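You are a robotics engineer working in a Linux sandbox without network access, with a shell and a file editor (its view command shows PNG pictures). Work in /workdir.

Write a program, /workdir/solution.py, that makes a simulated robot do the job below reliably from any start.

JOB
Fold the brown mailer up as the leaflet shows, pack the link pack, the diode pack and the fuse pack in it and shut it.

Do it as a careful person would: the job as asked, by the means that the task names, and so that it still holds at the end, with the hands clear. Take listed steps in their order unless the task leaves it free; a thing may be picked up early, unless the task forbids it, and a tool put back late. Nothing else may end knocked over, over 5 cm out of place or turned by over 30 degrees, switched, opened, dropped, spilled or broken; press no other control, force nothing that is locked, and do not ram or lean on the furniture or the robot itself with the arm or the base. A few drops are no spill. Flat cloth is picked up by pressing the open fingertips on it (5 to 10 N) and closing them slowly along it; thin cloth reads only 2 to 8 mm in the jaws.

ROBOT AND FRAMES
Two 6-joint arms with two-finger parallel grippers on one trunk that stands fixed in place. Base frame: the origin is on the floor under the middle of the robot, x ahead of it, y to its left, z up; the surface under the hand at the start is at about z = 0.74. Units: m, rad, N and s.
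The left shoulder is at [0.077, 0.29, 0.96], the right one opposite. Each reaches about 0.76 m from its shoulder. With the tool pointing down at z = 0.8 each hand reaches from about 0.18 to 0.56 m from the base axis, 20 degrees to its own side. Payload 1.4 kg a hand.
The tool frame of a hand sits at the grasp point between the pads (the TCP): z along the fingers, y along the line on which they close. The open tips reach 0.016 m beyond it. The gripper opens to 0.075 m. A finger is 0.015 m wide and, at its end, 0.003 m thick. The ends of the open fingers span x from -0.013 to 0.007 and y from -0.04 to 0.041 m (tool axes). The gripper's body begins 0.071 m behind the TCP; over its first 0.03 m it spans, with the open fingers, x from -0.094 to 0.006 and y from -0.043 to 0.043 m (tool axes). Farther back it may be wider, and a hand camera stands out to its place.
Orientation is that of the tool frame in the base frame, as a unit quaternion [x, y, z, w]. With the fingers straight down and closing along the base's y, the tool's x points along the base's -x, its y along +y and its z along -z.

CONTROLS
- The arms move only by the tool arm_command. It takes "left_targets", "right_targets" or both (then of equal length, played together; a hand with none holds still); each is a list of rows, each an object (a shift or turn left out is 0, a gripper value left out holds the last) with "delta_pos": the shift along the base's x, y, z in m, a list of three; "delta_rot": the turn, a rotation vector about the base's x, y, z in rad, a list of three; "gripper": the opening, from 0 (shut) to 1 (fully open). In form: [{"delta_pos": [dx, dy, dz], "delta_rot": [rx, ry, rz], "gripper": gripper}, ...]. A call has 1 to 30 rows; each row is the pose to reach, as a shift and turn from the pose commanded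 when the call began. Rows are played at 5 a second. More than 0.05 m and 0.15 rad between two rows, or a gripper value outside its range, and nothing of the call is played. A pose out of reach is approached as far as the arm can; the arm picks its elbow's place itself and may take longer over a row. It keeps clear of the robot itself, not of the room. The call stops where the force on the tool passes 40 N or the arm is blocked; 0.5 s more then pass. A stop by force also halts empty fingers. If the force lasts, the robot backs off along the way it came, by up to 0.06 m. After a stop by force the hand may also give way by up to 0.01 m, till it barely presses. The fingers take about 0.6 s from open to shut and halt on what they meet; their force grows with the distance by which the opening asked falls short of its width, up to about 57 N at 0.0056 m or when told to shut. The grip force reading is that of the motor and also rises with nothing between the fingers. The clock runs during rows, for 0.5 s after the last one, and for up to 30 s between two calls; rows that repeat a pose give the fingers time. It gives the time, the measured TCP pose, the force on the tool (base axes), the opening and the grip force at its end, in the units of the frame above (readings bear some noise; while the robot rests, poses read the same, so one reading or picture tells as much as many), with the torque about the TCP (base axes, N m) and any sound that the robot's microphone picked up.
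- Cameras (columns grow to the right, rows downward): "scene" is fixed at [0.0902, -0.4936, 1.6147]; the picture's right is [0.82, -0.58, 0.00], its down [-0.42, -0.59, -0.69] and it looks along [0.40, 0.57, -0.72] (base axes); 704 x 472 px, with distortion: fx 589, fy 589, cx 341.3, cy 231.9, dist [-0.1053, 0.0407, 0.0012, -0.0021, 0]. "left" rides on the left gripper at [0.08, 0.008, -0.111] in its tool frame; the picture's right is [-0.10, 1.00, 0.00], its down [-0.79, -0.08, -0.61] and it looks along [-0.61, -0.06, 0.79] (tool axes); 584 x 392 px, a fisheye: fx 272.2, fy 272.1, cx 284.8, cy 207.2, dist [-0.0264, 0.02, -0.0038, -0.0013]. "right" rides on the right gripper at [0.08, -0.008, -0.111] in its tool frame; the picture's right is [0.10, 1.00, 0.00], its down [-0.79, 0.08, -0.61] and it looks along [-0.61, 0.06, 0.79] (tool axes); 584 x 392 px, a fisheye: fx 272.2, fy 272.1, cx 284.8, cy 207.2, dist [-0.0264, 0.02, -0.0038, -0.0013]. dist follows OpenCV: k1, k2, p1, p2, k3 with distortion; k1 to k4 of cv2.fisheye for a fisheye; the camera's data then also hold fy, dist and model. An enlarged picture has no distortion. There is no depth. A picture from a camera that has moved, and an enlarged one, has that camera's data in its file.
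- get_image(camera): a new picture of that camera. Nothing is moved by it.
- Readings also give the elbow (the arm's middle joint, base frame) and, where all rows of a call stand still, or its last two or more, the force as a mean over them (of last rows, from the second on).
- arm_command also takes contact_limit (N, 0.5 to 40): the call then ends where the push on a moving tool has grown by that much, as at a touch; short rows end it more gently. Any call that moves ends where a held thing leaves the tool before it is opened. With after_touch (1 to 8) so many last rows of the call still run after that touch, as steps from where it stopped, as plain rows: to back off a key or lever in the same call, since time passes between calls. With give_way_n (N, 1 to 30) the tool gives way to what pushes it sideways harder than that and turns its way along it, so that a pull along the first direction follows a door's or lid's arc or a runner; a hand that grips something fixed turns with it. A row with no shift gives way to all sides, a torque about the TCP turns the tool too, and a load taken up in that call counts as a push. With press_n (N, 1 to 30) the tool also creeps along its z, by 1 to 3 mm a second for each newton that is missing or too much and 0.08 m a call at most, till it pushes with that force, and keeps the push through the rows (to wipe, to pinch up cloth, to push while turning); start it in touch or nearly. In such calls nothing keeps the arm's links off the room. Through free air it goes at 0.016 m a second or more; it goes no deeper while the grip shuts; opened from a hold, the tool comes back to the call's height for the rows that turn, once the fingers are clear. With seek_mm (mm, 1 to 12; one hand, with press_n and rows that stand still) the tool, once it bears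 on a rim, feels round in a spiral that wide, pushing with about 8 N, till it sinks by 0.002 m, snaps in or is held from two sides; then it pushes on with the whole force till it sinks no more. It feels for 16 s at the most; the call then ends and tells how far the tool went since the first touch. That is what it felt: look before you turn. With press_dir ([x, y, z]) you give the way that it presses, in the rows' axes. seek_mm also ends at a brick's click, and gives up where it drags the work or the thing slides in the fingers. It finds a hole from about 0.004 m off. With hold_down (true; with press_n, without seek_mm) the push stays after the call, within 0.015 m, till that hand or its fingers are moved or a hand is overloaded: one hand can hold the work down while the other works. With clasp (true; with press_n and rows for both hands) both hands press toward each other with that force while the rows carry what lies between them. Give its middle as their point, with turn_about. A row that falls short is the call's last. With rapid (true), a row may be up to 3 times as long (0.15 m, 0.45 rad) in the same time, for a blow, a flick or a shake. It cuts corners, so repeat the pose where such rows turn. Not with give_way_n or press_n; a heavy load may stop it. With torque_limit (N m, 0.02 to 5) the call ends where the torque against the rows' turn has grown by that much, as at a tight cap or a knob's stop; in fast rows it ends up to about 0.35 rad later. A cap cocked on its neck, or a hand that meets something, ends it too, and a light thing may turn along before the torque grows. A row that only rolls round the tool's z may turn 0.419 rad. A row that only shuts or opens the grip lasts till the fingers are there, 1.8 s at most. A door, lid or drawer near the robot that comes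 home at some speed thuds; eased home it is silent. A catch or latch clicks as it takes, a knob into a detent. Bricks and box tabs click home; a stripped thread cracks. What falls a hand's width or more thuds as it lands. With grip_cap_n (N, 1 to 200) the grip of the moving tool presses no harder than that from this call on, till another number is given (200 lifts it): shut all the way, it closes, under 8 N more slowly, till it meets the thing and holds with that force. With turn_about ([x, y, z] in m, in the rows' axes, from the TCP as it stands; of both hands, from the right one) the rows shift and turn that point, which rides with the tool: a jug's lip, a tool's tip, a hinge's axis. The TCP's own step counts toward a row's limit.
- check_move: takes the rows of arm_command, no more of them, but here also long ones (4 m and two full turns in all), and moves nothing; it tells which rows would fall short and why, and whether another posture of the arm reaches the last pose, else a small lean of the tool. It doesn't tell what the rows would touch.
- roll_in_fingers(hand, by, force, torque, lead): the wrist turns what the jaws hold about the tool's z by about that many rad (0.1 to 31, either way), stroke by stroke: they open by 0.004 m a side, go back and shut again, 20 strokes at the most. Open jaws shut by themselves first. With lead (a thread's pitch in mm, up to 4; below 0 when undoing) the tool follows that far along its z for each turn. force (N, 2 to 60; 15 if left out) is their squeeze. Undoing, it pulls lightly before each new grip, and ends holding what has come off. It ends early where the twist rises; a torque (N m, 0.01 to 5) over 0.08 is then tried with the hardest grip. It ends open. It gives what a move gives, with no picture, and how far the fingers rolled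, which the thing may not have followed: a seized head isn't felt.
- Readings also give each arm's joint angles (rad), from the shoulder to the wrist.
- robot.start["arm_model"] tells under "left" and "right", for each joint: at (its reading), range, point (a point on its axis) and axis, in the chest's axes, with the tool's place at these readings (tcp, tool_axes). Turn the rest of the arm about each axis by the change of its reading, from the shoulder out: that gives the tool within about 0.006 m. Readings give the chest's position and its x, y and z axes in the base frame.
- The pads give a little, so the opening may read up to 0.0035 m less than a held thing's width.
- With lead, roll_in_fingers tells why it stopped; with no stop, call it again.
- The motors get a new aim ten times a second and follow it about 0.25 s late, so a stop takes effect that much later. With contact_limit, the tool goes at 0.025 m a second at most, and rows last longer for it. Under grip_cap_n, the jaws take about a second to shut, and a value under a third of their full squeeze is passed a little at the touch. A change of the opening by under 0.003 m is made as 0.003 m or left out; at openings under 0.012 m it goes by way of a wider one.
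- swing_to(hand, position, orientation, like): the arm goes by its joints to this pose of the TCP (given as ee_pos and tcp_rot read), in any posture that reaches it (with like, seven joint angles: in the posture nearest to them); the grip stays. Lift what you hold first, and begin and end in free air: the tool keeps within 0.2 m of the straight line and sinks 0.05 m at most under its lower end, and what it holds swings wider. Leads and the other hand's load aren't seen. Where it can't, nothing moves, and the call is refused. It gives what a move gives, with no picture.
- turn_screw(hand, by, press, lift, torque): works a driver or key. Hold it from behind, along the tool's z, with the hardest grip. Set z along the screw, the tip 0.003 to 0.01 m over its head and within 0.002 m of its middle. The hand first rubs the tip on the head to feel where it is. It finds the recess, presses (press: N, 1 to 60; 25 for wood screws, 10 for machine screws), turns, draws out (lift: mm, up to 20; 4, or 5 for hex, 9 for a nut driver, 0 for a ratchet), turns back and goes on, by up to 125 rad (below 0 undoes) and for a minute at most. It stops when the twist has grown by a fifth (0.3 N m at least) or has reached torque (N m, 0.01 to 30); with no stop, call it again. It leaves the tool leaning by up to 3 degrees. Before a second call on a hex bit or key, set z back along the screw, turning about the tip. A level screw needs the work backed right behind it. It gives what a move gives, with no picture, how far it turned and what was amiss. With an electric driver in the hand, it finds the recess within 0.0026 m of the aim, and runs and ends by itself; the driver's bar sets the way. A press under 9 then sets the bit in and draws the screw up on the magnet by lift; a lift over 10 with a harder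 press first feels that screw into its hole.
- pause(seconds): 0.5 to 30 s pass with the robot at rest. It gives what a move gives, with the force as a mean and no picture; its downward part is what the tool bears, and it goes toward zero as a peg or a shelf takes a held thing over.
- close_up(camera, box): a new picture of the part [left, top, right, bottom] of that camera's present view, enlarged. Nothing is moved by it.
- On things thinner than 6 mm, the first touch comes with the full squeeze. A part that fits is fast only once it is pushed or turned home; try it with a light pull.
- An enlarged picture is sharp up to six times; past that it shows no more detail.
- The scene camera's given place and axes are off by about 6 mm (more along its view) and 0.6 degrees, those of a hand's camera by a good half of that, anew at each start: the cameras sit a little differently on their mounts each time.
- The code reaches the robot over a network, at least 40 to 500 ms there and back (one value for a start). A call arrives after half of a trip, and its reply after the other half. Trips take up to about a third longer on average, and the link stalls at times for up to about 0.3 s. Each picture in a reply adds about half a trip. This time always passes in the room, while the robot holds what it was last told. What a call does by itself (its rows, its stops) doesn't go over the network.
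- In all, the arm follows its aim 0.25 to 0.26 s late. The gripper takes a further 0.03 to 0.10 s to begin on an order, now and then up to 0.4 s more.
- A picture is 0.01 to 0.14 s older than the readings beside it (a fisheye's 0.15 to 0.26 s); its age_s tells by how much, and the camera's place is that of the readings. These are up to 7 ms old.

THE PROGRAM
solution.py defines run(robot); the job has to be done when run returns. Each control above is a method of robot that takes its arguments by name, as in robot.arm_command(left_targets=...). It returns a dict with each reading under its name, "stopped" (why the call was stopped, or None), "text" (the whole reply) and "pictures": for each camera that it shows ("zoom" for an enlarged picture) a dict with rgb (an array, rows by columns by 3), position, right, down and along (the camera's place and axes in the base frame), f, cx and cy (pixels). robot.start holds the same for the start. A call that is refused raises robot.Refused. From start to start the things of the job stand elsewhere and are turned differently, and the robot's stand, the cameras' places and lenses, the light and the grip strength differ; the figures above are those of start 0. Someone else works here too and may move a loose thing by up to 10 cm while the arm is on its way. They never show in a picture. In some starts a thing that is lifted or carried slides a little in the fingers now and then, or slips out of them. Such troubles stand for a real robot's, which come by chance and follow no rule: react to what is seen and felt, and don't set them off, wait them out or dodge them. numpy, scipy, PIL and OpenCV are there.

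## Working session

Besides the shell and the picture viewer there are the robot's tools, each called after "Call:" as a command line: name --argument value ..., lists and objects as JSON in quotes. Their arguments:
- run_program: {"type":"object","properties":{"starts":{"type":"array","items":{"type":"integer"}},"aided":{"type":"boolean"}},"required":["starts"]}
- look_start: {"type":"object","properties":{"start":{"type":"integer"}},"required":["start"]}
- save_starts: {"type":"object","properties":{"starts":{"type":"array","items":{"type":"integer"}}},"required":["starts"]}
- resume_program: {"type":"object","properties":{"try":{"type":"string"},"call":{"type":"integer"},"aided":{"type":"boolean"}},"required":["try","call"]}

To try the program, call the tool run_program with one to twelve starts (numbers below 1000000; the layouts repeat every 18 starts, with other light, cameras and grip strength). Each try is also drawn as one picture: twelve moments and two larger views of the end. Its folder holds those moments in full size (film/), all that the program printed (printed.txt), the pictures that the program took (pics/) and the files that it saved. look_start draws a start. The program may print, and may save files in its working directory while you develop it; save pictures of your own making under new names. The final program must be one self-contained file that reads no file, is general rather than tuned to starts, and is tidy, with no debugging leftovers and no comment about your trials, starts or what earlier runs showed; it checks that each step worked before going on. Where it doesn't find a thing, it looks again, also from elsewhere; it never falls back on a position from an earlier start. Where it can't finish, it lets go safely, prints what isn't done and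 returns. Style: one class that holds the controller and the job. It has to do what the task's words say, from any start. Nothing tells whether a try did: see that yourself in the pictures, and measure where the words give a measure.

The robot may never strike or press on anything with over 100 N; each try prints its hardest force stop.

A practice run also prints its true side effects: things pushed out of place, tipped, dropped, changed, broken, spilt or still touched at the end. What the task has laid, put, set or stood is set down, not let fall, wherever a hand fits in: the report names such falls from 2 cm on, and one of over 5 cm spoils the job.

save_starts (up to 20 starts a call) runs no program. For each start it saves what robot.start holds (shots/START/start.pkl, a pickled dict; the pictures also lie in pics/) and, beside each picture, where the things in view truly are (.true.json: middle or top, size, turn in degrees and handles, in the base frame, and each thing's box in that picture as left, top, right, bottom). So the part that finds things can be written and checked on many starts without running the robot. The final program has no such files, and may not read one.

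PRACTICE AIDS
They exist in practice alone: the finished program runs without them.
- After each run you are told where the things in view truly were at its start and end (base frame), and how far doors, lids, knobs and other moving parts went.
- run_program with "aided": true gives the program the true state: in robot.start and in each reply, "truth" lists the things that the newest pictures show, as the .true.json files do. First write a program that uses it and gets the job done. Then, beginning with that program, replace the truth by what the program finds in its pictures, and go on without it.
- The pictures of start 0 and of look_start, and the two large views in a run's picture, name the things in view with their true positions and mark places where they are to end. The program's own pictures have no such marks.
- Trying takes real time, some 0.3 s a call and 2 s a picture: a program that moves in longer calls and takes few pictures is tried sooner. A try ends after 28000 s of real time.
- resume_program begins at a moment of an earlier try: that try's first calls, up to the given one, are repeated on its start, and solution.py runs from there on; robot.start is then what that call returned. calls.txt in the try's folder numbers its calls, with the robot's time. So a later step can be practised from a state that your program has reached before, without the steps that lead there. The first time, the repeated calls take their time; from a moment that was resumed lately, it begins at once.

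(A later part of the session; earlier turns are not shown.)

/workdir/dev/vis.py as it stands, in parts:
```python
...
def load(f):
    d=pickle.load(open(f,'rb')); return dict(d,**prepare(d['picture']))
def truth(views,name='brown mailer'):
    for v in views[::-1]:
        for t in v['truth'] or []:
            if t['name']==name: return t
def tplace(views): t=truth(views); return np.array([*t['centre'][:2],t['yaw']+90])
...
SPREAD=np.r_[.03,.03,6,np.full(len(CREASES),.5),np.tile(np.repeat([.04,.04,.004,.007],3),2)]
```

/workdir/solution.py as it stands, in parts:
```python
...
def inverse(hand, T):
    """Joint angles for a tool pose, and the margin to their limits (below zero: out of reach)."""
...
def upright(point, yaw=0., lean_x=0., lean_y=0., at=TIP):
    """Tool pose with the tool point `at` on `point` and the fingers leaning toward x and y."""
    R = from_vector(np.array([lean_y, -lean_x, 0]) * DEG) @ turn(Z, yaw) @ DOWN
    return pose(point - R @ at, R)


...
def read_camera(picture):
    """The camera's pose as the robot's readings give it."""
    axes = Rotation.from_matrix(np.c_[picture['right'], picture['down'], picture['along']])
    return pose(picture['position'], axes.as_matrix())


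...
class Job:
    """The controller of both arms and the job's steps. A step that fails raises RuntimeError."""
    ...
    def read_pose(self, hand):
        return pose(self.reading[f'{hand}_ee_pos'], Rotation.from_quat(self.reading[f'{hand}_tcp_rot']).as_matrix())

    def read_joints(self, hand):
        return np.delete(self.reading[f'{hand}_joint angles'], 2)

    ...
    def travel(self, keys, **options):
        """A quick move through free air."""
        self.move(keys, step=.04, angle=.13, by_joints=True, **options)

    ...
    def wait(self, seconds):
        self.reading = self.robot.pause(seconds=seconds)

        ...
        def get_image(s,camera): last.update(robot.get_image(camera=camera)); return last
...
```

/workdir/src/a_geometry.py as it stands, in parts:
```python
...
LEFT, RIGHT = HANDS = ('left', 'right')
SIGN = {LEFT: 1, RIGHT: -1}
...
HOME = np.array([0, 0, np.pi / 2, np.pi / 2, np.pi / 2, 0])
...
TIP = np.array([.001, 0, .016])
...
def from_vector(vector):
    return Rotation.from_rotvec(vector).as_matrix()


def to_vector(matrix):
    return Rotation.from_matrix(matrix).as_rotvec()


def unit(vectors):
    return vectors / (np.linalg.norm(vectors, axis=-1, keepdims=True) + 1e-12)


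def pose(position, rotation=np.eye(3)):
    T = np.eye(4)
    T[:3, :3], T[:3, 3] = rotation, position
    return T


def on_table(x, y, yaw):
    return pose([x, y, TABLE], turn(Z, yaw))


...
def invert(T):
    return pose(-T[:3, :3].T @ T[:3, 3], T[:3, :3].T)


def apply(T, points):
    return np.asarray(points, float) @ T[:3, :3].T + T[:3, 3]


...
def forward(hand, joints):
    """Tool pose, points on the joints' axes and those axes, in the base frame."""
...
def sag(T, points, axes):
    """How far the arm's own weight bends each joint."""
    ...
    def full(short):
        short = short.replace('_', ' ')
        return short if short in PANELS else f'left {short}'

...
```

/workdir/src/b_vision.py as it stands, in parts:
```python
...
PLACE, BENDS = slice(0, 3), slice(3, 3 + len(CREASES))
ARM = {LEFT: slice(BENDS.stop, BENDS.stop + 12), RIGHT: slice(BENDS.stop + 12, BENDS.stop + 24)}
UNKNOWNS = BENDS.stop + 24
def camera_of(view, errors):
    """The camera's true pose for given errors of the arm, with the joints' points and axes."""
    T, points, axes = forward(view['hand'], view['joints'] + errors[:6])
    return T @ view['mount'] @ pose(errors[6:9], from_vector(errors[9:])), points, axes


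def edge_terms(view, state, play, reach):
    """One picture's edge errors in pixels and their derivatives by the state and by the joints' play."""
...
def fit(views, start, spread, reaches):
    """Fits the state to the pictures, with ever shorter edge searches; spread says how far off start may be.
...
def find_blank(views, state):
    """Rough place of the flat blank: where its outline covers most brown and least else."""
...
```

```bash
cd /workdir; cat dev/core.py dev/shape.py dev/vis.py dev/dry2.py /tmp/t3.py dev/b.sh dev/r.py; cat dev/cal_0.py
```

```text
DEAD = np.array([.006, .028, .015, .014, .015, .014]); BIAS = np.array([0, .004, .002, .001, 0, 0])
LASH = np.array([.0033, .0012, 0, .002, .0014, .0008]); FLEX = np.array([0, .0009, .001, .008, .005, 0])
KP = np.array([80., 80, 80, 10, 10, 10])
TIP = np.array([.001, 0, .016])
def grav(T, P, A):
    m = [(1.2, (P[1] + P[2]) / 2, 2), (1.0, (P[2] + P[3]) / 2, 3), (.4, P[3], 3), (.4, P[4], 4), (.35, P[5], 5), (.5, ap(T, [-.044, 0, -.09]), 6)]
    return np.array([sum(-9.81 * w * (A[j, 0] * (c - P[j])[1] - A[j, 1] * (c - P[j])[0]) for w, c, n in m if n > j) for j in range(6)])
def hand(p, yaw=0, tx=0, ty=0, at=TIP):
    """tool pose with point `at` at p; fingers lean toward +X by tx and toward +Y by ty; camera towards 180+yaw"""
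    R = rv(np.array([ty, -tx, 0]) * D) @ rz(yaw) @ DOWN
    return pose(np.array(p, float) - R @ at, R)
class Core(Base):
    def __init__(s, robot, state=None):
        Base.__init__(s, robot)
        s.off = {h: np.zeros(6) for h in HANDS}; s.qc = {h: s.q(h) for h in HANDS}
        s.aim = {h: s.T[h].copy() for h in HANDS}; s.qa = {h: s.q(h) for h in HANDS}; s.sg = {h: np.zeros(6) for h in HANDS}; s.push = {h: np.zeros(3) for h in HANDS}
        s.marks = {}
        if state: s.__dict__.update(state)
        else: s.scene = {k: v for k, v in robot.start['pictures']['scene'].items() if k != 'rgb'}
    def take(s, r):
        if r is not s.robot.start: s.n += 1; open('text.txt', 'a').write(f'=== {s.n} {r.get("stopped")}\n' + r.get('text', '') + '\n')
        return Base.take(s, r)
    def snap(s):
        STATES[s.n] = pickle.dumps({k: v for k, v in s.__dict__.items() if k not in ('robot', 'last', 'log', 'r')} | {'r': {k: v for k, v in s.r.items() if k not in ('pictures', 'truth', 'text', 'arm_model')}})
    def mark(s, name=''): s.snap(); print('MARK', name, s.n)
    def qtrue(s, h):
        q = s.q(h); return q + s.off[h] + FLEX * grav(*fk(h, q, True)) - LASH * np.tanh((s.qc[h] - q) / .004)
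    def true(s, h): return fk(h, s.qtrue(h))
    def tip(s, h, at=TIP): return ap(inv(s.B) @ s.true(h), at)
    def load(s, h):
        q = s.q(h); T, P, A = fk(h, q, True); e = s.qc[h] - q + BIAS
        tau = KP * np.sign(e) * np.maximum(0, np.abs(e) - DEAD); J = np.cross(A, ap(T, TIP) - P[:6])
        w = 1 / (KP * DEAD)
        return s.B[:3, :3].T @ np.linalg.lstsq(J * w[:, None], tau * w, rcond=None)[0]
    def jump(s, h, T):
        T = s.B @ T; q, e = ik(h, T); assert e < 1e-3, ('unreachable', h, q, e)
        s.qc[h] = q - s.off[h] - FLEX * grav(*fk(h, q, True)); s.swing(h, fk(h, s.qc[h]))
        s.qa[h] = s.qtrue(h); s.aim[h] = fk(h, s.qa[h]); s.sg[h] = np.zeros(6); s.push[h] = np.zeros(3)
    def travel(s, left=None, right=None, hold=0, **kw): return s.move(left, right, step=.04, turn=.13, hold=hold, joint=True, **kw)
    def move(s, left=None, right=None, step=.012, turn=.08, hold=1, joint=False, **kw):
        keys = {h: k if isinstance(k, list) else [k] for h, k in zip(HANDS, (left, right)) if k is not None}
        keys = {h: [(tuple(x) + (None, None))[:3] if isinstance(x, tuple) else (x, None, None) for x in k] for h, k in keys.items()}
        rows = {h: [] for h in keys}; aims = {h: [] for h in keys}; s.twist = getattr(s, 'twist', {h: np.zeros(3) for h in HANDS})
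        for i in range(len(next(iter(keys.values())))):
            goal = {h: s.B @ keys[h][i][0] for h in keys}
            n = max(max(int(np.ceil(np.linalg.norm(goal[h][:3, 3] - s.aim[h][:3, 3]) / step)), int(np.ceil(np.linalg.norm(log(goal[h][:3, :3] @ s.aim[h][:3, :3].T)) / turn)), 1) for h in keys)
            n = max([n] + [int(np.ceil(np.linalg.norm(s.B[:3, :3] @ np.array(keys[h][i][2], float)[:3] - s.push[h]) / 4)) for h in keys if keys[h][i][2] is not None])
            for h in keys:
                _, g, f = keys[h][i]; f, m = (s.push[h], s.twist[h]) if f is None else np.r_[f, 0, 0, 0][:6].reshape(2, 3) @ s.B[:3, :3].T
                qa = s.qa[h]; qb, e = ik(h, goal[h]); assert e < 0, ('IK short', h, i, round(e, 4), qb, ap(inv(s.B) @ goal[h], TIP))
                for j in range(n):
                    u = (j + 1) / n
                    T = blend(pose(ap(s.aim[h], TIP), s.aim[h][:3, :3]), pose(ap(goal[h], TIP), goal[h][:3, :3]), u) @ pose(-TIP)
                    q, e = ik(h, T, s.qa[h])
                    if joint or e > 0: q, e = qa + u * (qb - qa), -1
                    F, P, A = fk(h, q, True)
                    assert e < 0, ('IK short', h, round(e, 4), q, ap(inv(s.B) @ T, TIP))
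                    s.sg[h] = np.clip(s.sg[h] + (q - s.qa[h]) / .002, -1, 1); s.qa[h] = q
                    tau = np.cross(A, ap(F, TIP) - P[:6]) @ (s.push[h] + u * (f - s.push[h])) + A @ (s.twist[h] + u * (m - s.twist[h]))
                    qc = np.clip(q - s.off[h] - FLEX * grav(F, P, A) + (DEAD + LASH) * s.sg[h] - BIAS + tau / KP, LO + .01, HI - .01)
                    rows[h].append((fk(h, qc), g)); s.qc[h] = qc; aims[h].append((q, s.grip[h] if g is None else g))
                s.aim[h] = goal[h]; s.push[h] = f; s.twist[h] = m
        if type(s.robot).__name__ == 'Fake': s.robot.watch(s, aims)
        r = s.go(**rows, step=.049, turn=.149, hold=hold, **kw)
        if r['stopped']:
            for h in HANDS: s.qc[h] = s.q(h); s.qa[h] = s.qtrue(h); s.aim[h] = s.true(h); s.push[h] = np.zeros(3); s.twist[h] = np.zeros(3)
        s.snap()
        if r['stopped'] and 'contact_limit' not in kw: s.tell('STOP'); raise SystemExit
        return r
    def tell(s, tag='', hands=HANDS, parts=None):
        s.snap(); out = f"#{s.n} {tag:8s}"
        for h in hands:
            out += f" {h[0]} tip={np.round(s.tip(h)*1000,1)} e={np.round((s.tip(h)-ap(inv(s.B)@s.aim[h],TIP))*1000,1)} F={np.round(s.load(h),1)} w={s.r[h+'_grip_width']*1000:.1f},{s.r[h+'_finger_force']}"
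        m = s.truth.get('brown mailer')
        if m:
            X = inv(s.B) @ s.boxpose()
            out += f" box={np.round(X[:2,3]*1000).astype(int)},{log(X[:3,:3])[2]/D:.0f},t{m['tilt']}"
        out += ' ' + ' '.join(f"{''.join(w[0] for w in n.split()) if ' ' in n else n}={t['now']:.0f}" for n, t in s.truth.items() if 'now' in t and n in s.seen and abs(t['now']) > .5)
        print(' '.join(out.split()).replace('[ ', '['))
    def shot(s, name, p=(0, 0, .03), half=.11): return s.zoom(ap(s.B, p), half, name)
STATES = {}
def run(robot):
    try: main(robot)
    except SystemExit: pass
    finally: pickle.dump(STATES, open('states.pkl', 'wb'))
def stiff(s, h):
    T, P, A = fk(h, s.qa[h], True); J = np.cross(A, ap(T, TIP) - P[:6]) @ s.B[:3, :3]
    return np.linalg.inv(J.T @ (J / KP[:, None]))
def err(s, h): return ap(inv(s.B) @ s.aim[h], TIP) - s.tip(h)
def need(s, h, gain=1.): return s.B[:3, :3].T @ s.push[h] + gain * s.stiff(h) @ s.err(h)
Core.stiff = stiff; Core.err = err; Core.need = need
def _m(p): return [(x, -y) for x, y in p[::-1]]
def _sym(p): return p + _m(p)
_ear = [(59.5, 100), (119, 100), (117.5, 126), (103, 152.5), (64, 152.5), (59.5, 148)]
_wing = [(123, 92), (223, 92), (204, 147), (168, 147), (145, 131), (130, 115), (124, 100)]
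PANELS = {'floor': (None, None, None, _sym([(56.5, 103), (-56.5, 103)])),
          'fw': ('floor', (-56.5, 0), (0, 1), _sym([(-56.5, 100), (-121.5, 100)])),
          'bw': ('floor', (56.5, 0), (0, -1), _sym([(121.8, 100), (56.5, 100)])),
          'lid': ('bw', (121.8, 0), (0, -1), _sym([(230.5, 92), (121.8, 92)])),
          'tuck': ('lid', (230.5, 0), (0, -1), _sym([(288.5, 67.5), (285.8, 77.5), (278.5, 84.8), (268.5, 87.5), (230.5, 87.5)]))}
for _s, _k in ((1, 'l'), (-1, 'r')):
    _f = (lambda p: p) if _s > 0 else _m
    PANELS[_k + 'fe'] = ('fw', (0, 100 * _s), (_s, 0), _f([(-x, y) for x, y in _ear[::-1]]))
    PANELS[_k + 'be'] = ('bw', (0, 100 * _s), (_s, 0), _f(_ear))
    PANELS[_k + 'ow'] = ('floor', (0, 103.2 * _s), (_s, 0), _f([(-57.5, 103.2), (57.5, 103.2), (57.5, 168.3), (-57.5, 168.3)]))
    PANELS[_k + 'wt'] = (_k + 'ow', (0, 168.3 * _s), (_s, 0), _f([(-54, 168.3), (54, 168.3), (54, 175), (-54, 175)]))
    PANELS[_k + 'iw'] = (_k + 'wt', (0, 175 * _s), (_s, 0), _f([(-54, 175), (54, 175), (51, 237.5), (-51, 237.5)]))
    PANELS[_k + 'lw'] = ('lid', (0, 92 * _s), (_s, 0), _f(_wing))
def frames(ang):
    F = {}
    for n, (par, piv, ax, poly) in PANELS.items():
        if par is None: F[n] = np.eye(4); continue
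        c = np.array([piv[0], piv[1], 1.5]) / 1000; R = rod([*ax, 0], ang.get(n, 0) * D)
        F[n] = F[par] @ pose(c - R @ c, R)
    return F
def corners(n, z=1.5): return np.array([(x, y, z) for x, y in PANELS[n][3]]) / 1000
def on(ang, n, x, y, z=1.5): return ap(frames(ang)[n], np.array([x, y, z]) / 1000)
import sys,glob,pickle,time
exec(open('/workdir/src/a_geometry.py').read()); exec(open('/workdir/src/b_vision.py').read())
from PIL import Image
np.set_printoptions(precision=4,suppress=True,linewidth=200)
def load(f):
    d=pickle.load(open(f,'rb')); return dict(d,**prepare(d['picture']))
def truth(views,name='brown mailer'):
    for v in views[::-1]:
        for t in v['truth'] or []:
            if t['name']==name: return t
def tplace(views): t=truth(views); return np.array([*t['centre'][:2],t['yaw']+90])
def draw(view,state,reach=3,scale=1):
    cam=camera_of(view,state[ARM[view['hand']]])[0]; base=on_table(*state[PLACE]); F={n:base@f for n,f in panel_frames(dict(zip(CREASES,state[BENDS]))).items()}
    P,A,O=silhouette(F,cam[:3,3]); out,_,found,seen=find_edges(view,cam,P,A,reach); im=cv2.resize(view['picture']['rgb'],None,fx=scale,fy=scale,interpolation=cv2.INTER_CUBIC)
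    for u,o,f,s in zip((project(view['lens'],cam,P)+.5)*scale-.5,out,found,seen): cv2.circle(im,tuple(np.round(u).astype(int).tolist()),1,(80,80,255) if not s else (0,255,0) if f and abs(o)<2 else (255,0,0),-1)
    return im
def sheet(ims,cols,name='m1'):
    ims=list(ims); ims+=[ims[0]*0]*(-len(ims)%cols); Image.fromarray(np.vstack([np.hstack(ims[i:i+cols]) for i in range(0,len(ims),cols)])).save(f'/workdir/pics/{name}.png')
SPREAD=np.r_[.03,.03,6,np.full(len(CREASES),.5),np.tile(np.repeat([.04,.04,.004,.007],3),2)]
"""dry2.py START [x y yaw] : runs solution.py on a fake robot and checks clearances"""
src=open('/workdir/dev/dry.py').read(); exec(src[:src.index("if __name__")])
SHORT={'front':'fw','back':'bw','lid':'lid','tuck':'tuck'}
for h in HANDS:
    for a,b in {'front ear':'fe','back ear':'be','outer':'ow','top':'wt','inner':'iw','wing':'lw'}.items(): SHORT[f'{h} {a}']=h[0]+b
class Fake2(Fake):
    def __init__(s,n,quiet=False): Fake.__init__(s,n); s.warn=[]; s.step=''; s.quiet=quiet; s.calls=0; s.trace=[]; s.first=s.start
    def say(s,kind,val,txt=''):
        s.warn.append((s.step,kind,val))
        if not s.quiet: print(f'  !! {s.step} call {s.calls} {kind} {val:.3g} {txt}')
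    def goto(s,h,T):
        s.qc[h],e=ik(h,T,s.qc[h]); s.q[h]=np.clip(s.q[h],s.qc[h]+BIAS-DEAD,s.qc[h]+BIAS+DEAD); w=s.worst
        c=np.vstack(armparts(h,s.qc[h],s.g[h])[:-2]); w['deck '+h]=min(w.get('deck '+h,99),1000*np.maximum(c[:,0]-.16,c[:,2]-.87).min()); w['limit '+h]=min(w.get('limit '+h,9),-e)
    def check(s): s.worst['gap']=min(s.worst.get('gap',999),1000*gap(s.qc['left'],s.qc['right'],s.g['left'],s.g['right']))
    def arm_command(s,**kw):
        s.worst={}; s.calls+=1; r=Fake.arm_command(s,**kw)
        for k,v in s.worst.items():
            if v<{'deck':5,'limit':.02,'gap':30}[k.split()[0]]: s.say(k,v)
        return r
    def get_image(s,camera):
        p=s.start['pictures'][camera]; T=fk(camera,np.delete(s.first[camera+'_joint angles'],2)); C=fk(camera,s.q[camera])@inv(T)@campose(p)
        return dict(truth=s.truth,pictures={camera:dict(p,position=C[:3,3],right=C[:3,0],down=C[:3,1],along=C[:3,2])})
    def look(s,j,aims,ang=None,held=()):
        """aims: list of (hand, joints, opening)"""
        w={}
        def low(k,v,i):
            if v<w.get(k,(999,))[0]: w[k]=(v,i)
        F=frames({SHORT[k]:v for k,v in ang.items()}) if ang is not None else None; s.trace.append((s.step,j.frame.copy(),aims))
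        for i,(h,q,g) in enumerate(aims):
            parts=armparts(h,q,g); low('table '+h,1000*(np.vstack(parts[4:-2])[32:,2].min()-.74)-12,i); low('elbow '+h,2.7-q[2],i)
            if h=='left': low('wall',1000*(.385+j.frame[1,3]-np.vstack(parts)[:,1].max()),i)
            if F and not s.quiet:
                L=toolcloud(g,.006); C=ap(inv(j.frame),np.vstack([ap(fk(h,q),L[L[:,2]<-.016]),cloud(parts[-5:-2],.015)]))
                for n in PANELS: low(f'near {h} {n}',pdist(C,F,n).min()-4,i)
        for k,(v,i) in w.items():
            if v<0: s.say(k,v,f'row {i}/{len(aims)}')
if __name__=='__main__':
    os.makedirs('/tmp/dry',exist_ok=True); os.chdir('/tmp/dry')
    ns={}; exec(open('/workdir/solution.py').read(),ns); f=Fake2(int(sys.argv[1])); f.args=[float(a) for a in sys.argv[2:]]; ns['run'](f); print('dry ok t',round(f.t),'calls',f.calls)
exec(open('/workdir/dev/vis.py').read())
for run in sorted(glob.glob('/workdir/runs/05[45]_*')):
    V=[load(f) for f in sorted(glob.glob(run+'/v*.pkl'))]; st=np.zeros(UNKNOWNS); st[PLACE]=find_blank(V,st)
    s,sd,a,n=fit(V,st,SPREAD,(40,32,24,16,10,6,4,3,3)); print(run[-7:],'rough',st[PLACE]-tplace(V),'fit',s[PLACE]-tplace(V),'sd',sd[PLACE],'maxd',np.abs([v['d'] for v in V]).max().round(4),'agree',(a.sum(1)/n.sum(1)).min().round(2),n.sum(1).min())
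    print('  ',s[ARM[LEFT]],'\n  ',s[ARM[RIGHT]])
    # per-view free camera residual
    R=[]
    for v in V:
        sp=np.full(UNKNOWNS,1e-6); sp[ARM[v['hand']]][6:]=[.01]*3+[.03]*3
        s1=fit([v],s,sp,(6,3,3))[0]; c0=camera_of(v,s[ARM[v['hand']]])[0]; c1=camera_of(v,s1[ARM[v['hand']]])[0]; t=apply(invert(v['mount']),TIP); R.append(np.linalg.norm(apply(c1,t)-apply(c0,t))*1000)
    print('   tip residual mm',np.round(R,1))
#!/bin/bash
cat /workdir/dev/lib.py "$@" > /workdir/solution.py; python3 -m py_compile /workdir/solution.py
#!/usr/bin/env python3
"""r.py RUN MARK files... : build a solution.py that resumes from a marked state"""
import sys,pickle,base64,zlib,glob
if sys.argv[2].isdigit(): f=glob.glob(f'/workdir/runs/{sys.argv[1]}*/states.pkl')[0]; raw=pickle.load(open(f,'rb'))[int(sys.argv[2])]
else: f=glob.glob(f'/workdir/runs/{sys.argv[1]}*/state_{sys.argv[2]}.pkl')[0]; raw=open(f,'rb').read()
st=pickle.loads(raw)
src=''.join(open('/workdir/dev/'+x).read() for x in ['lib.py','core.py','shape.py'])
src+=f"import base64,zlib\nSTATE=pickle.loads(zlib.decompress(base64.b64decode({base64.b64encode(zlib.compress(raw))!r})))\ndef begin(robot): return Core(robot,STATE)\n"
src+=''.join(open(x).read() for x in sys.argv[3:])
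open('/workdir/solution.py','w').write(src); print('try',f.split('/')[-2],'call',st['n'])
def begin(robot):
    s=Core(robot)
    s.B=s.boxpose()@pose([-.0029,-.0006,0])
    s.off={'left':np.array([-0.0112, -0.0121, 0.0047, 0.0009, -0.0279, -0.0542]),'right':np.array([-0.0047, -0.0032, -0.0054, 0.0194, 0.0073, -0.0238])}
    return s
```

```bash
cd /workdir; cat > /tmp/t4.py <<'E'
exec(open('/workdir/dev/vis.py').read())
for n in (0,1,2,5,12,15):
    st=pickle.load(open(f'/workdir/shots/{n}/start.pkl','rb'))
    e=[]
    for h in HANDS:
        T=forward(h,np.delete(st[h+'_joint angles'],2))[0]; e.append(np.round((T[:3,3]-st[h+'_ee_pos'])*1000,1))
    print(n,st['chest position'],np.array(st['chest axes'])[0],e)
def resid(V,s):
    R=[]
    for v in V:
        sp=np.full(UNKNOWNS,1e-6); sp[ARM[v['hand']]][6:]=[.01]*3+[.03]*3
        s1=fit([v],s,sp,(8,6,3,3))[0]; c0=camera_of(v,s[ARM[v['hand']]])[0]; c1=camera_of(v,s1[ARM[v['hand']]])[0]; t=apply(invert(v['mount']),TIP); R.append(np.linalg.norm(apply(c1,t)-apply(c0,t))*1000)
    return np.array(R)
for run in sorted(glob.glob('/workdir/runs/05[45]_*')):
    V=[load(f) for f in sorted(glob.glob(run+'/v*.pkl'))]; st=np.zeros(UNKNOWNS); st[PLACE]=find_blank(V,st)
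    s,sd,a,n=fit(V,st,SPREAD,(40,32,24,16,10,6,4,3,3)); print(run[-7:],'fit',s[PLACE]-tplace(V), 'rms',np.sqrt((resid(V,s)**2).mean()).round(2)); print('  ',s[ARM[LEFT]],'\n  ',s[ARM[RIGHT]])
    st[PLACE]=tplace(V)+[-.0012,0,0]; sp=SPREAD.copy(); sp[PLACE]=[1e-5,1e-5,1e-3]
    s,sd,a,n=fit(V,st,sp,(40,32,24,16,10,6,4,3,3)); print('  fixed rms',np.sqrt((resid(V,s)**2).mean()).round(2)); print('  ',s[ARM[LEFT]],'\n  ',s[ARM[RIGHT]])
E
python3 /tmp/t4.py; python3 -c "
import pickle;st=pickle.load(open('/workdir/shots/2/start.pkl','rb'));print(st['text'][:1500]);print(st['arm_model']['left'])"
```

```text
0 [0.0, 0.0001, 0.9601] [ 1.     -0.0004  0.    ] [array([0.1, 0.3, 0. ]), array([ 0.3, -0. , -0.1])]
1 [-0.0, -0.0003, 0.9601] [ 1.     -0.0004  0.    ] [array([ 0.1,  0.1, -0.1]), array([0.2, 0.2, 0.3])]
2 [-0.0001, -0.0001, 0.96] [ 1.     -0.0004  0.    ] [array([-0.4,  0.2, -0.4]), array([ 0.1,  0.2, -0.3])]
5 [-0.0, -0.0, 0.96] [ 1.     -0.0004  0.    ] [array([0.2, 0.6, 0.3]), array([ 0.1, -0.1, -0.2])]
12 [0.0001, 0.0, 0.9599] [ 1.     -0.0004  0.    ] [array([ 0.2, -0.2,  0.2]), array([-0. ,  0.2,  0.1])]
15 [0.0001, -0.0001, 0.96] [1. 0. 0.] [array([-0.2,  0.4, -0.7]), array([-0.1, -0.2, -0.2])]
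_start5 fit [ 0.0045 -0.0025 -0.0202] rms 1.03
   [-0.0175 -0.0141  0.0044 -0.0304 -0.0431 -0.0089 -0.0028 -0.0003  0.0031 -0.0007  0.0029  0.0039] 
   [ 0.0101 -0.0106 -0.0018 -0.0308  0.0345 -0.0213 -0.0008  0.0017 -0.0019 -0.0029 -0.0034 -0.0031]
  fixed rms 1.98
   [-0.0172 -0.0223  0.025  -0.0371 -0.0403 -0.0084 -0.0022  0.0013  0.0017 -0.0002  0.0014  0.0025] 
   [ 0.0198 -0.0162  0.01   -0.0341  0.032  -0.0123 -0.0006  0.0017 -0.002  -0.0021 -0.0046 -0.0038]
_start1 fit [-0.0133  0.0014 -0.1498] rms 1.59
   [ 0.0186 -0.005   0.0059  0.0363  0.0235 -0.0632  0.0012  0.0027  0.0035  0.0019 -0.001   0.0011] 
   [ 0.01    0.002  -0.0103  0.0445  0.0027 -0.0411  0.0019  0.0007  0.002  -0.0069  0.0019 -0.0011]
  fixed rms 4.31
   [ 0.0077  0.019  -0.0367  0.0498  0.0186 -0.0685 -0.0004  0.0027  0.0052  0.0056  0.0041  0.0061] 
   [-0.0066  0.0307 -0.0581  0.0631  0.0052 -0.0564  0.0035  0.0001  0.0006 -0.0102  0.0019 -0.0024]
start12 fit [-0.0008  0.0089  1.8272] rms 1.49
   [-0.046  -0.002  -0.0024  0.0277 -0.0276  0.0187  0.001   0.0019 -0.0042  0.0006 -0.0027 -0.0033] 
   [ 0.028  -0.0175  0.0057 -0.0656  0.0048  0.0235  0.0003  0.0005 -0.0016  0.0008  0.0048  0.0045]
  fixed rms 4.1
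   [-0.0193  0.0173 -0.0309  0.0398 -0.0273  0.0147  0.0014  0.0024 -0.0035  0.002  -0.0037 -0.0042] 
   [ 0.0176 -0.0472  0.0451 -0.0743  0.0088  0.0415  0.0005  0.0004 -0.0023  0.0015  0.0018  0.0028]
start15 fit [0.0035 0.003  1.1738] rms 1.0
   [-0.0189 -0.0033 -0.0088  0.0051 -0.011   0.009  -0.0021  0.0001  0.0026  0.0007  0.0007  0.0012] 
   [ 0.0256 -0.0138 -0.004  -0.0492  0.0264 -0.0152 -0.0022  0.0011  0.0026  0.0029  0.0037  0.0033]
  fixed rms 2.88
   [-0.0046  0.0011 -0.0124  0.0083 -0.0103  0.0035 -0.0019  0.0004  0.0019 -0.0003 -0.0008  0.0002] 
   [ 0.0234 -0.0387  0.0321 -0.0588  0.0266  0.0011 -0.0016  0.0005  0.0028  0.0023  0.0011  0.0016]
_start2 fit [-0.0055  0.0131  2.3666] rms 1.6
   [-0.0253 -0.0056  0.0041  0.0308  0.0234 -0.0314 -0.0036  0.001   0.0018 -0.0005 -0.0018  0.0016] 
   [ 0.0511 -0.0037 -0.0181 -0.0336  0.0286 -0.0162  0.0004 -0.0024 -0.009  -0.0002 -0.0024 -0.0026]
  fixed rms 4.54
   [-0.0026  0.0338 -0.0429  0.0397  0.0172 -0.0482 -0.0042  0.0014  0.0027 -0.0002 -0.0018  0.0025] 
   [ 0.0284 -0.0267  0.0174 -0.0437  0.0303 -0.001   0.0009 -0.0019 -0.0107 -0.0003 -0.0049 -0.0042]
t: 0.0
left_ee_pos: [0.3608, 0.16, 0.9503]
left_tcp_rot: [0.006, 1.0, -0.001, 0.003]
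left_contact_force: [1.4, -0.6, 0.2]
left_wrist_torque: [-0.01, 0.01, -0.03]
left_grip_width: 0.075
left_finger_force: 0.1
left_joint angles: [0.387, 0.384, 0.0, 1.484, 1.269, 1.571, 0.375]
left_elbow: [0.17, 0.255, 1.205]
right_ee_pos: [0.346, -0.4974, 0.9495]
right_tcp_rot: [0.008, 1.0, -0.006, 0.002]
right_contact_force: [-1.0, 0.2, -0.2]
right_wrist_torque: [0.02, 0.03, -0.02]
right_grip_width: 0.075
right_finger_force: 0.0
right_joint angles: [-0.536, 0.435, 0.0, 1.415, 1.285, 1.58, -0.52]
right_elbow: [0.1719, -0.367, 1.2002]
chest position: [-0.0001, -0.0001, 0.96]
chest axes: [[1.0, -0.0004, 0.0], [0.0004, 1.0, 0.0], [0.0, 0.0, 1.0]]
{'at': [0.38676, 0.38362, 0.0, 1.48283, 1.2692, 1.57097, 0.37472], 'range': [[-2.58309, 3.01942], [-1.53589, 2.05949], [0.0, 0.0], [0.03491, 3.05433], [-1.53589, 1.53589], [0.03491, 3.10669], [-2.05949, 2.05949]], 'point': [[0.06, 0.3, -0.0409], [0.0785, 0.2924, 0.0], [0.0785, 0.2924, 0.0], [0.17, 0.2552, 0.2448], [0.4033, 0.1602, 0.2309], [0.4403, 0.1452, 0.1571], [0.4039, 0.16, 0.1216]], 'axis': [[0.0, 0.0, -1.0], [0.3771, 0.9262, 0.0], [0.0, 0.0, 0.0], [0.3771, 0.9262, 0.0], [0.3771, 0.9262, 0.0], [0.9261, -0.3771, 0.0061], [-0.0057, 0.0021, 1.0]], 'slides': [False, False, False, False, False, False, False], 'tcp': [0.3607, 0.1602, -0.0097], 'tool_axes': [[-0.9999, 0.012, -0.0057], [0.012, 0.9999, -0.002], [0.0057, -0.0021, -1.0]]}
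```

```bash
cd /workdir; cat > /tmp/t5.py <<'E'
exec(open('/workdir/dev/vis.py').read())
out={}
for run in sorted(glob.glob('/workdir/runs/05[45]_*')):
    V=[load(f) for f in sorted(glob.glob(run+'/v*.pkl'))]; st=np.zeros(UNKNOWNS); st[PLACE]=find_blank(V,st)
    s,sd,a,n=fit(V,st,SPREAD,(40,32,24,16,10,6,4,3,3)); L=[]
    for v in V:
        sp=np.full(UNKNOWNS,1e-6); sp[ARM[v['hand']]][6:]=[.02]*3+[.05]*3
        s1=fit([v],s,sp,(8,6,3,3,3))[0]; c1=camera_of(v,s1[ARM[v['hand']]])[0]
        o,J,_,found,seen,_=edge_terms(v,s1,np.zeros(6),3); J=J[found][:,ARM[v['hand']]][:,6:]; 
        C=invert(on_table(*s[PLACE]))@c1
        L.append(dict(hand=v['hand'],joints=v['joints'],mount=v['mount'],C=C,info=J.T@J,px=o[found].std(),d=v['d'],t=tplace([v]) if truth([v]) else None))
    out[run[-7:]]=(L,tplace(V),truth(V)); print(run[-7:],np.round([l['px'] for l in L],2),truth(V)['size'],truth(V)['yaw'],np.ptp([l['t'] for l in L if l['t'] is not None],axis=0))
pickle.dump(out,open('/tmp/cams.pkl','wb'))
E
python3 /tmp/t5.py
cat > /tmp/t6.py <<'E'
exec(open('/workdir/dev/vis.py').read())
from scipy.optimize import least_squares
Dd=pickle.load(open('/tmp/cams.pkl','rb'))
def fk(h,q,links=np.zeros(6)):
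    k=SIGN[h]; T,P,A=forward(h,q)
    d=links[0]*unit(P[2]-P[1])+links[1]*unit(P[3]-P[2])+links[2]*unit(P[4]-P[3])+links[3]*A[1]+links[4]*A[4]+links[5]*np.cross(A[1],Z)
    return pose(d)@T
GR={'base_xy':(2,.03),'base_z':(1,.03),'base_tilt':(2,.03),'links':(6,.01),'gain':(6,.03),'sag':(6,3.),'sin':(12,.02)}
def solve(L,B,groups,show=False):
    def res(p):
        e=p[:12]; x={}; i=12
        for g in groups: x[g]=p[i:i+GR[g][0]]; i+=GR[g][0]
        r=[e/np.repeat([.04,.04,.004,.007],3)]+[x[g]/GR[g][1] for g in groups]; tips=[]
        for l in L:
            q=l['joints']; q=q+e[:6]+x.get('gain',0)*(q-HOME)+x.get('sag',0)*sag(*forward(l['hand'],q))
            if 'sin' in x: q=q+x['sin'][:6]*np.sin(q)+x['sin'][6:]*np.cos(q)
            T=fk(l['hand'],q,x.get('links',np.zeros(6))); S=np.array([.06,.3*SIGN[l['hand']],.96]); R=from_vector(np.r_[x.get('base_tilt',[0,0]),0])
            T=pose(np.r_[x.get('base_xy',[0,0]),x.get('base_z',[0])]+S-R@S,R)@T@l['mount']@pose(e[6:9],from_vector(e[9:]))
            E=invert(B@l['C'])@T; d=np.r_[E[:3,3],to_vector(E[:3,:3])]
            cov=np.linalg.inv(l['info'])*4+np.diag([.0005]*3+[.002]*3)**2; r.append(np.linalg.solve(np.linalg.cholesky(cov),d)); t=apply(invert(l['mount']),TIP); tips.append(np.linalg.norm(apply(E,t)-t))
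        res.tips=np.array(tips); res.x=x
        return np.concatenate(r)
    o=least_squares(res,np.zeros(12+sum(GR[g][0] for g in groups)),x_scale=.01); res(o.x)
    return 2*o.cost,np.sqrt((res.tips**2).mean())*1000,res.x,o.x[:12]
if __name__=='__main__':
  for groups in ([],['base_xy'],['base_xy','base_z'],['base_xy','base_z','base_tilt'],['links'],['gain'],['sag'],['base_xy','base_z','base_tilt','links']):
    R=[solve([l for l in L if l['hand']==h],on_table(*t),groups) for L,t,_ in Dd.values() for h in HANDS]
    print(groups,'chi2',np.round([r[0] for r in R]),'tip',np.round([r[1] for r in R],1))
    if groups in (['base_xy','base_z','base_tilt'],):
        for r in R: print('     ',r[2])
E
python3 /tmp/t6.py
```

```text
_start5 [0.27 0.25 0.32 0.41 0.31 0.4  0.32 0.38 0.37 0.31 0.31 0.32 0.33 0.29] [0.206, 0.113, 0.003] -119.0 [0. 0. 0.]
_start1 [0.27 0.3  0.27 0.38 0.35 0.39 0.41 0.31 0.37 0.37 0.32 0.33 0.32 0.41] [0.206, 0.113, 0.003] -69.0 [0. 0. 0.]
start12 [0.27 0.26 0.34 0.26 0.33 0.37 0.29 0.3  0.39 0.3  0.37 0.34 0.3  0.32] [0.206, 0.113, 0.003] -86.0 [0. 0. 0.]
start15 [0.28 0.27 0.31 0.31 0.37 0.46 0.36 0.33 0.37 0.29 0.37 0.33 0.28 0.33] [0.206, 0.113, 0.003] -81.0 [0. 0. 0.]
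_start2 [0.24 0.26 0.31 0.29 0.38 0.34 0.45 0.38 0.32 0.32 0.29 0.28 0.26 0.29] [0.206, 0.113, 0.003] -120.0 [0. 0. 0.]
[] chi2 [ 73.  40. 220. 263. 129. 226.  26. 152. 293. 179.] tip [2.  1.7 5.3 4.9 3.  4.9 1.2 3.9 5.2 3.4]
['base_xy'] chi2 [32. 19. 28. 35. 31. 38. 19. 20. 41. 25.] tip [0.8 1.2 1.  1.4 0.9 1.2 1.  0.9 1.3 1. ]
['base_xy', 'base_z'] chi2 [32. 17. 25. 30. 27. 37. 16. 19. 38. 24.] tip [0.8 1.2 0.9 1.3 0.7 1.2 0.9 0.8 1.2 1. ]
['base_xy', 'base_z', 'base_tilt'] chi2 [20. 12. 23. 22. 12. 13. 16. 13. 15. 23.] tip [0.7 1.2 0.8 1.2 0.7 0.8 0.9 0.7 1.  1. ]
      {'base_xy': array([-0.0051,  0.0034]), 'base_z': array([-0.0005]), 'base_tilt': array([ 0.0039, -0.0181])}
      {'base_xy': array([-0.0056,  0.0016]), 'base_z': array([-0.0021]), 'base_tilt': array([-0.003 , -0.0076])}
      {'base_xy': array([ 0.012 , -0.0062]), 'base_z': array([-0.0027]), 'base_tilt': array([0.0001, 0.0101])}
      {'base_xy': array([0.0137, 0.0012]), 'base_z': array([-0.0022]), 'base_tilt': array([-0.0062, -0.005 ])}
      {'base_xy': array([0.0074, 0.0052]), 'base_z': array([-0.001]), 'base_tilt': array([0.0104, 0.0022])}
      {'base_xy': array([-0.0139, -0.0054]), 'base_z': array([0.0025]), 'base_tilt': array([-0.0108, -0.0094])}
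      {'base_xy': array([0.0015, 0.0014]), 'base_z': array([-0.002]), 'base_tilt': array([0.0012, 0.0028])}
      {'base_xy': array([-0.0115,  0.0025]), 'base_z': array([0.0016]), 'base_tilt': array([-0.0013, -0.0106])}
      {'base_xy': array([ 0.0129, -0.0013]), 'base_z': array([-0.0013]), 'base_tilt': array([ 0.0095, -0.0143])}
      {'base_xy': array([-0.0111,  0.0046]), 'base_z': array([0.0016]), 'base_tilt': array([-0.0039,  0.0006])}
['links'] chi2 [31. 18. 49. 55. 34. 62. 17. 26. 68. 32.] tip [0.9 1.1 1.6 1.7 1.  1.8 0.9 1.2 1.9 1.2]
['gain'] chi2 [ 40.  32.  65. 113.  77.  48.  19.  95. 113. 132.] tip [1.2 1.4 2.8 2.7 1.9 2.4 0.9 2.7 2.6 2.6]
['sag'] chi2 [ 43.  37.  96. 151.  86. 129.  23. 129. 131. 163.] tip [1.1 1.6 3.  3.4 2.2 3.6 1.  3.3 3.1 3. ]
['base_xy', 'base_z', 'base_tilt', 'links'] chi2 [17. 10. 19. 18. 11. 10. 12. 12. 11. 20.] tip [0.6 0.9 0.5 1.2 0.6 0.6 0.7 0.7 0.8 0.9]
```

```bash
cd /workdir; cat > /tmp/t7.py <<'E'
exec(open('/workdir/dev/vis.py').read())
Dd=pickle.load(open('/tmp/cams.pkl','rb'))
for k,(L,t,_) in Dd.items():
    print(k); print(np.round(np.array([l['d'] for l in L]).T*1000,0).astype(int))
    break
print([np.round(np.abs([l['d'] for l in L]).mean(0)*1000,1) for L,_,_ in Dd.values()])
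v=pickle.load(open('/workdir/runs/055_start2/v005.pkl','rb')); print({k:x for k,x in v['picture'].items() if k!='rgb'})
E
python3 /tmp/t7.py; head -12 runs/055_start2/calls.txt | cut -c1-200
```

```text
_start5
[[ 3 -2 -1  2  4  4  2  0  2  2 -1  2  0 -1]
 [ 3 -3  5 -3  3 -6 -1 -1  4  5  3 -2  1  2]
 [ 1  2  0  8 -2  8  3  5 -4 -7 -4 -4  1 -2]
 [-3 -2 -1 -6  2 -3 -2 -4 -3  4 -2  9 -2  3]
 [ 3 -1  3  2 -1  0  0 -3 -3  1  0  7  1 -3]
 [ 1 -2  3  5  2  3  0 -3  0 -3  0  1  1  1]]
[array([1.9, 3. , 3.6, 3.3, 2.1, 1.7]), array([2.5, 2.8, 4.6, 3.1, 1.5, 2.6]), array([1.9, 2. , 3.5, 2.9, 1.9, 2.2]), array([1.7, 2.9, 3.2, 2.3, 1.6, 2.1]), array([2.2, 2.9, 3.5, 2.7, 1.9, 1.9])]
{'position': array([0.4362, 0.1226, 0.9237]), 'right': array([-0.9626,  0.0666,  0.2623]), 'down': array([0.2366, 0.6775, 0.6963]), 'along': array([-0.1313,  0.7324, -0.6681]), 'f': 272.2, 'cx': 284.8, 'cy': 207.2, 'fy': 272.1, 'dist': array([-0.0264,  0.02  , -0.0038, -0.0013]), 'model': 'fisheye', 'age_s': 0.215}
1 3.0 s arm_command
2 3.1 s get_image
3 3.4 s get_image
4 6.1 s arm_command
5 6.2 s get_image
6 6.4 s get_image
7 9.4 s arm_command
8 9.5 s get_image
9 9.7 s get_image
10 13.4 s arm_command
11 13.6 s get_image
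12 13.8 s get_image
```

```bash
cd /workdir; cat > /tmp/t7.py <<'E'
exec(open('/workdir/dev/vis.py').read())
Dd=pickle.load(open('/tmp/cams.pkl','rb')); A=[];B=[];tp=[]
for k,(L,t,_) in Dd.items():
    for h in HANDS:
        M=[l for l in L if l['hand']==h]
        for a,b in zip(M,M[1:]):
            A.append(b['joints']-a['joints']); B.append(b['d']); tp.append(apply(forward(h,b['joints'])[0],TIP)-apply(forward(h,b['joints']-b['d'])[0],TIP))
A,B=np.array(A),np.array(B); print([np.corrcoef(np.sign(A[:,i]),B[:,i])[0,1].round(2) for i in range(6)]); print(B.mean(0),B.std(0)); print(np.array(tp).std(0)*1000)
print(np.round(np.c_[A[:12],B[:12]*1000],2))
E
python3 /tmp/t7.py; grep -h -A3 "joint angles" runs/052*/text.txt | grep "right_joint" | head -12;  grep -h "right_ee_pos" runs/052*/text.txt | head -12
```

```text
[np.float64(0.03), np.float64(0.1), np.float64(0.09), np.float64(0.27), np.float64(0.32), np.float64(0.48)]
[ 0.0001  0.0004 -0.0001 -0.0001  0.0001  0.0003] [0.0029 0.0034 0.0048 0.0035 0.0024 0.0028]
[0.9129 0.9611 0.5963]
[[-0.08  0.37  0.21 -0.65  0.25  0.8  -1.37  5.33 -0.37 -0.89  2.93  3.08]
 [-0.17  0.79 -1.17  1.28 -0.26  0.5   4.39  3.31 -2.08  2.23 -1.23  1.73]
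 [ 0.05  0.06  0.05 -0.04 -0.71 -1.31  1.65 -1.19  2.7  -1.81  0.37 -0.24]
 [-0.2  -0.17  0.09 -0.1  -0.11 -2.25  2.    3.71 -3.63 -3.11 -2.68  0.21]
 [ 0.34 -0.5   0.97 -1.4   0.53  0.48 -0.52  3.24 -3.76 -2.46 -0.45 -0.  ]
 [-0.04 -0.11 -0.41  0.94  0.1   1.3   0.11  1.21  0.59 -2.01  0.81  0.52]
 [-0.09  0.3   0.17 -0.48  0.27  0.8   1.96 -2.53  8.16 -6.05  1.85  4.78]
 [-0.29  0.72 -1.14  1.22 -0.48  0.39  4.09 -5.57  8.24 -2.92 -0.02  2.84]
 [ 0.04  0.03  0.09 -0.21 -0.71 -1.27 -0.4  -1.31  5.1  -3.65 -2.53 -2.7 ]
 [-0.17 -0.24  0.23 -0.22 -0.07 -2.19  2.    4.7  -6.55  4.19  1.32 -2.72]
 [ 0.4  -0.35  0.78 -1.17  0.73  0.39  2.12 -2.06 -4.13  8.82  7.48  1.47]
 [-0.06 -0.1  -0.38  0.91 -0.02  1.34 -0.84  1.74 -1.61  2.94 -3.38  0.85]]
right_joint angles: [0.483, -0.108, 0.0, 2.297, 0.456, 1.618, 0.192]
right_joint angles: [0.483, -0.108, 0.0, 2.297, 0.456, 1.618, 0.192]
right_joint angles: [0.483, -0.108, 0.0, 2.299, 0.456, 1.618, 0.192]
right_joint angles: [0.483, -0.108, 0.0, 2.299, 0.456, 1.618, 0.192]
right_joint angles: [0.483, -0.108, 0.0, 2.299, 0.456, 1.618, 0.192]
right_joint angles: [0.483, -0.108, 0.0, 2.299, 0.456, 1.618, 0.192]
right_joint angles: [0.482, -0.11, 0.0, 2.3, 0.456, 1.618, 0.192]
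right_joint angles: [0.482, -0.11, 0.0, 2.3, 0.456, 1.618, 0.192]
right_joint angles: [0.482, -0.112, 0.0, 2.304, 0.457, 1.62, 0.194]
right_joint angles: [0.482, -0.112, 0.0, 2.304, 0.457, 1.62, 0.194]
right_joint angles: [0.48, -0.112, 0.0, 2.304, 0.457, 1.62, 0.194]
right_ee_pos: [0.3279, -0.1585, 0.8973]
right_ee_pos: [0.3278, -0.1587, 0.8971]
right_ee_pos: [0.3276, -0.1589, 0.897]
right_ee_pos: [0.3273, -0.1591, 0.897]
right_ee_pos: [0.3272, -0.1592, 0.8969]
right_ee_pos: [0.3271, -0.1593, 0.8968]
right_ee_pos: [0.3269, -0.1595, 0.8967]
right_ee_pos: [0.3269, -0.1597, 0.8966]
right_ee_pos: [0.3261, -0.1604, 0.8963]
right_ee_pos: [0.326, -0.1606, 0.8962]
right_ee_pos: [0.3258, -0.1608, 0.8961]
```

```bash
cd /workdir; cat > /tmp/ex.py <<'E'
SURVEY = [(.29, .16, .16, 5, 30, -5), (.37, .175, .09, 60, 40, 10), (.41, .175, .07, 90, -15, 10), (.34, .075, .1, 20, -25, -30)]
def run(robot):
    j=Job(robot); j.frame=on_table(0,.045,0); np.set_printoptions(precision=1,suppress=True,linewidth=200); h=LEFT
    def cam():
        p=robot.get_image(camera=h)['pictures'][h]; return inverse(h,read_camera(p)@invert(j.mount[h]))[0]
    for x,y,z,*t in SURVEY[:3]:
        j.travel({h:(upright([x,y,z],*t),0)},hold=2); q0=j.read_joints(h); print('ee',1000*(inverse(h,j.read_pose(h))[0]-q0))
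        print('cam',1000*(cam()-q0),1000*(cam()-q0)); j.wait(.5); print('pause',1000*(j.read_joints(h)-q0),'cam',1000*(cam()-q0)); j.wait(1.5); print('pause',1000*(j.read_joints(h)-q0),'cam',1000*(cam()-q0))
E
cat src/[abc]_*.py /tmp/ex.py > solution.py
```

```text
(no output)
```

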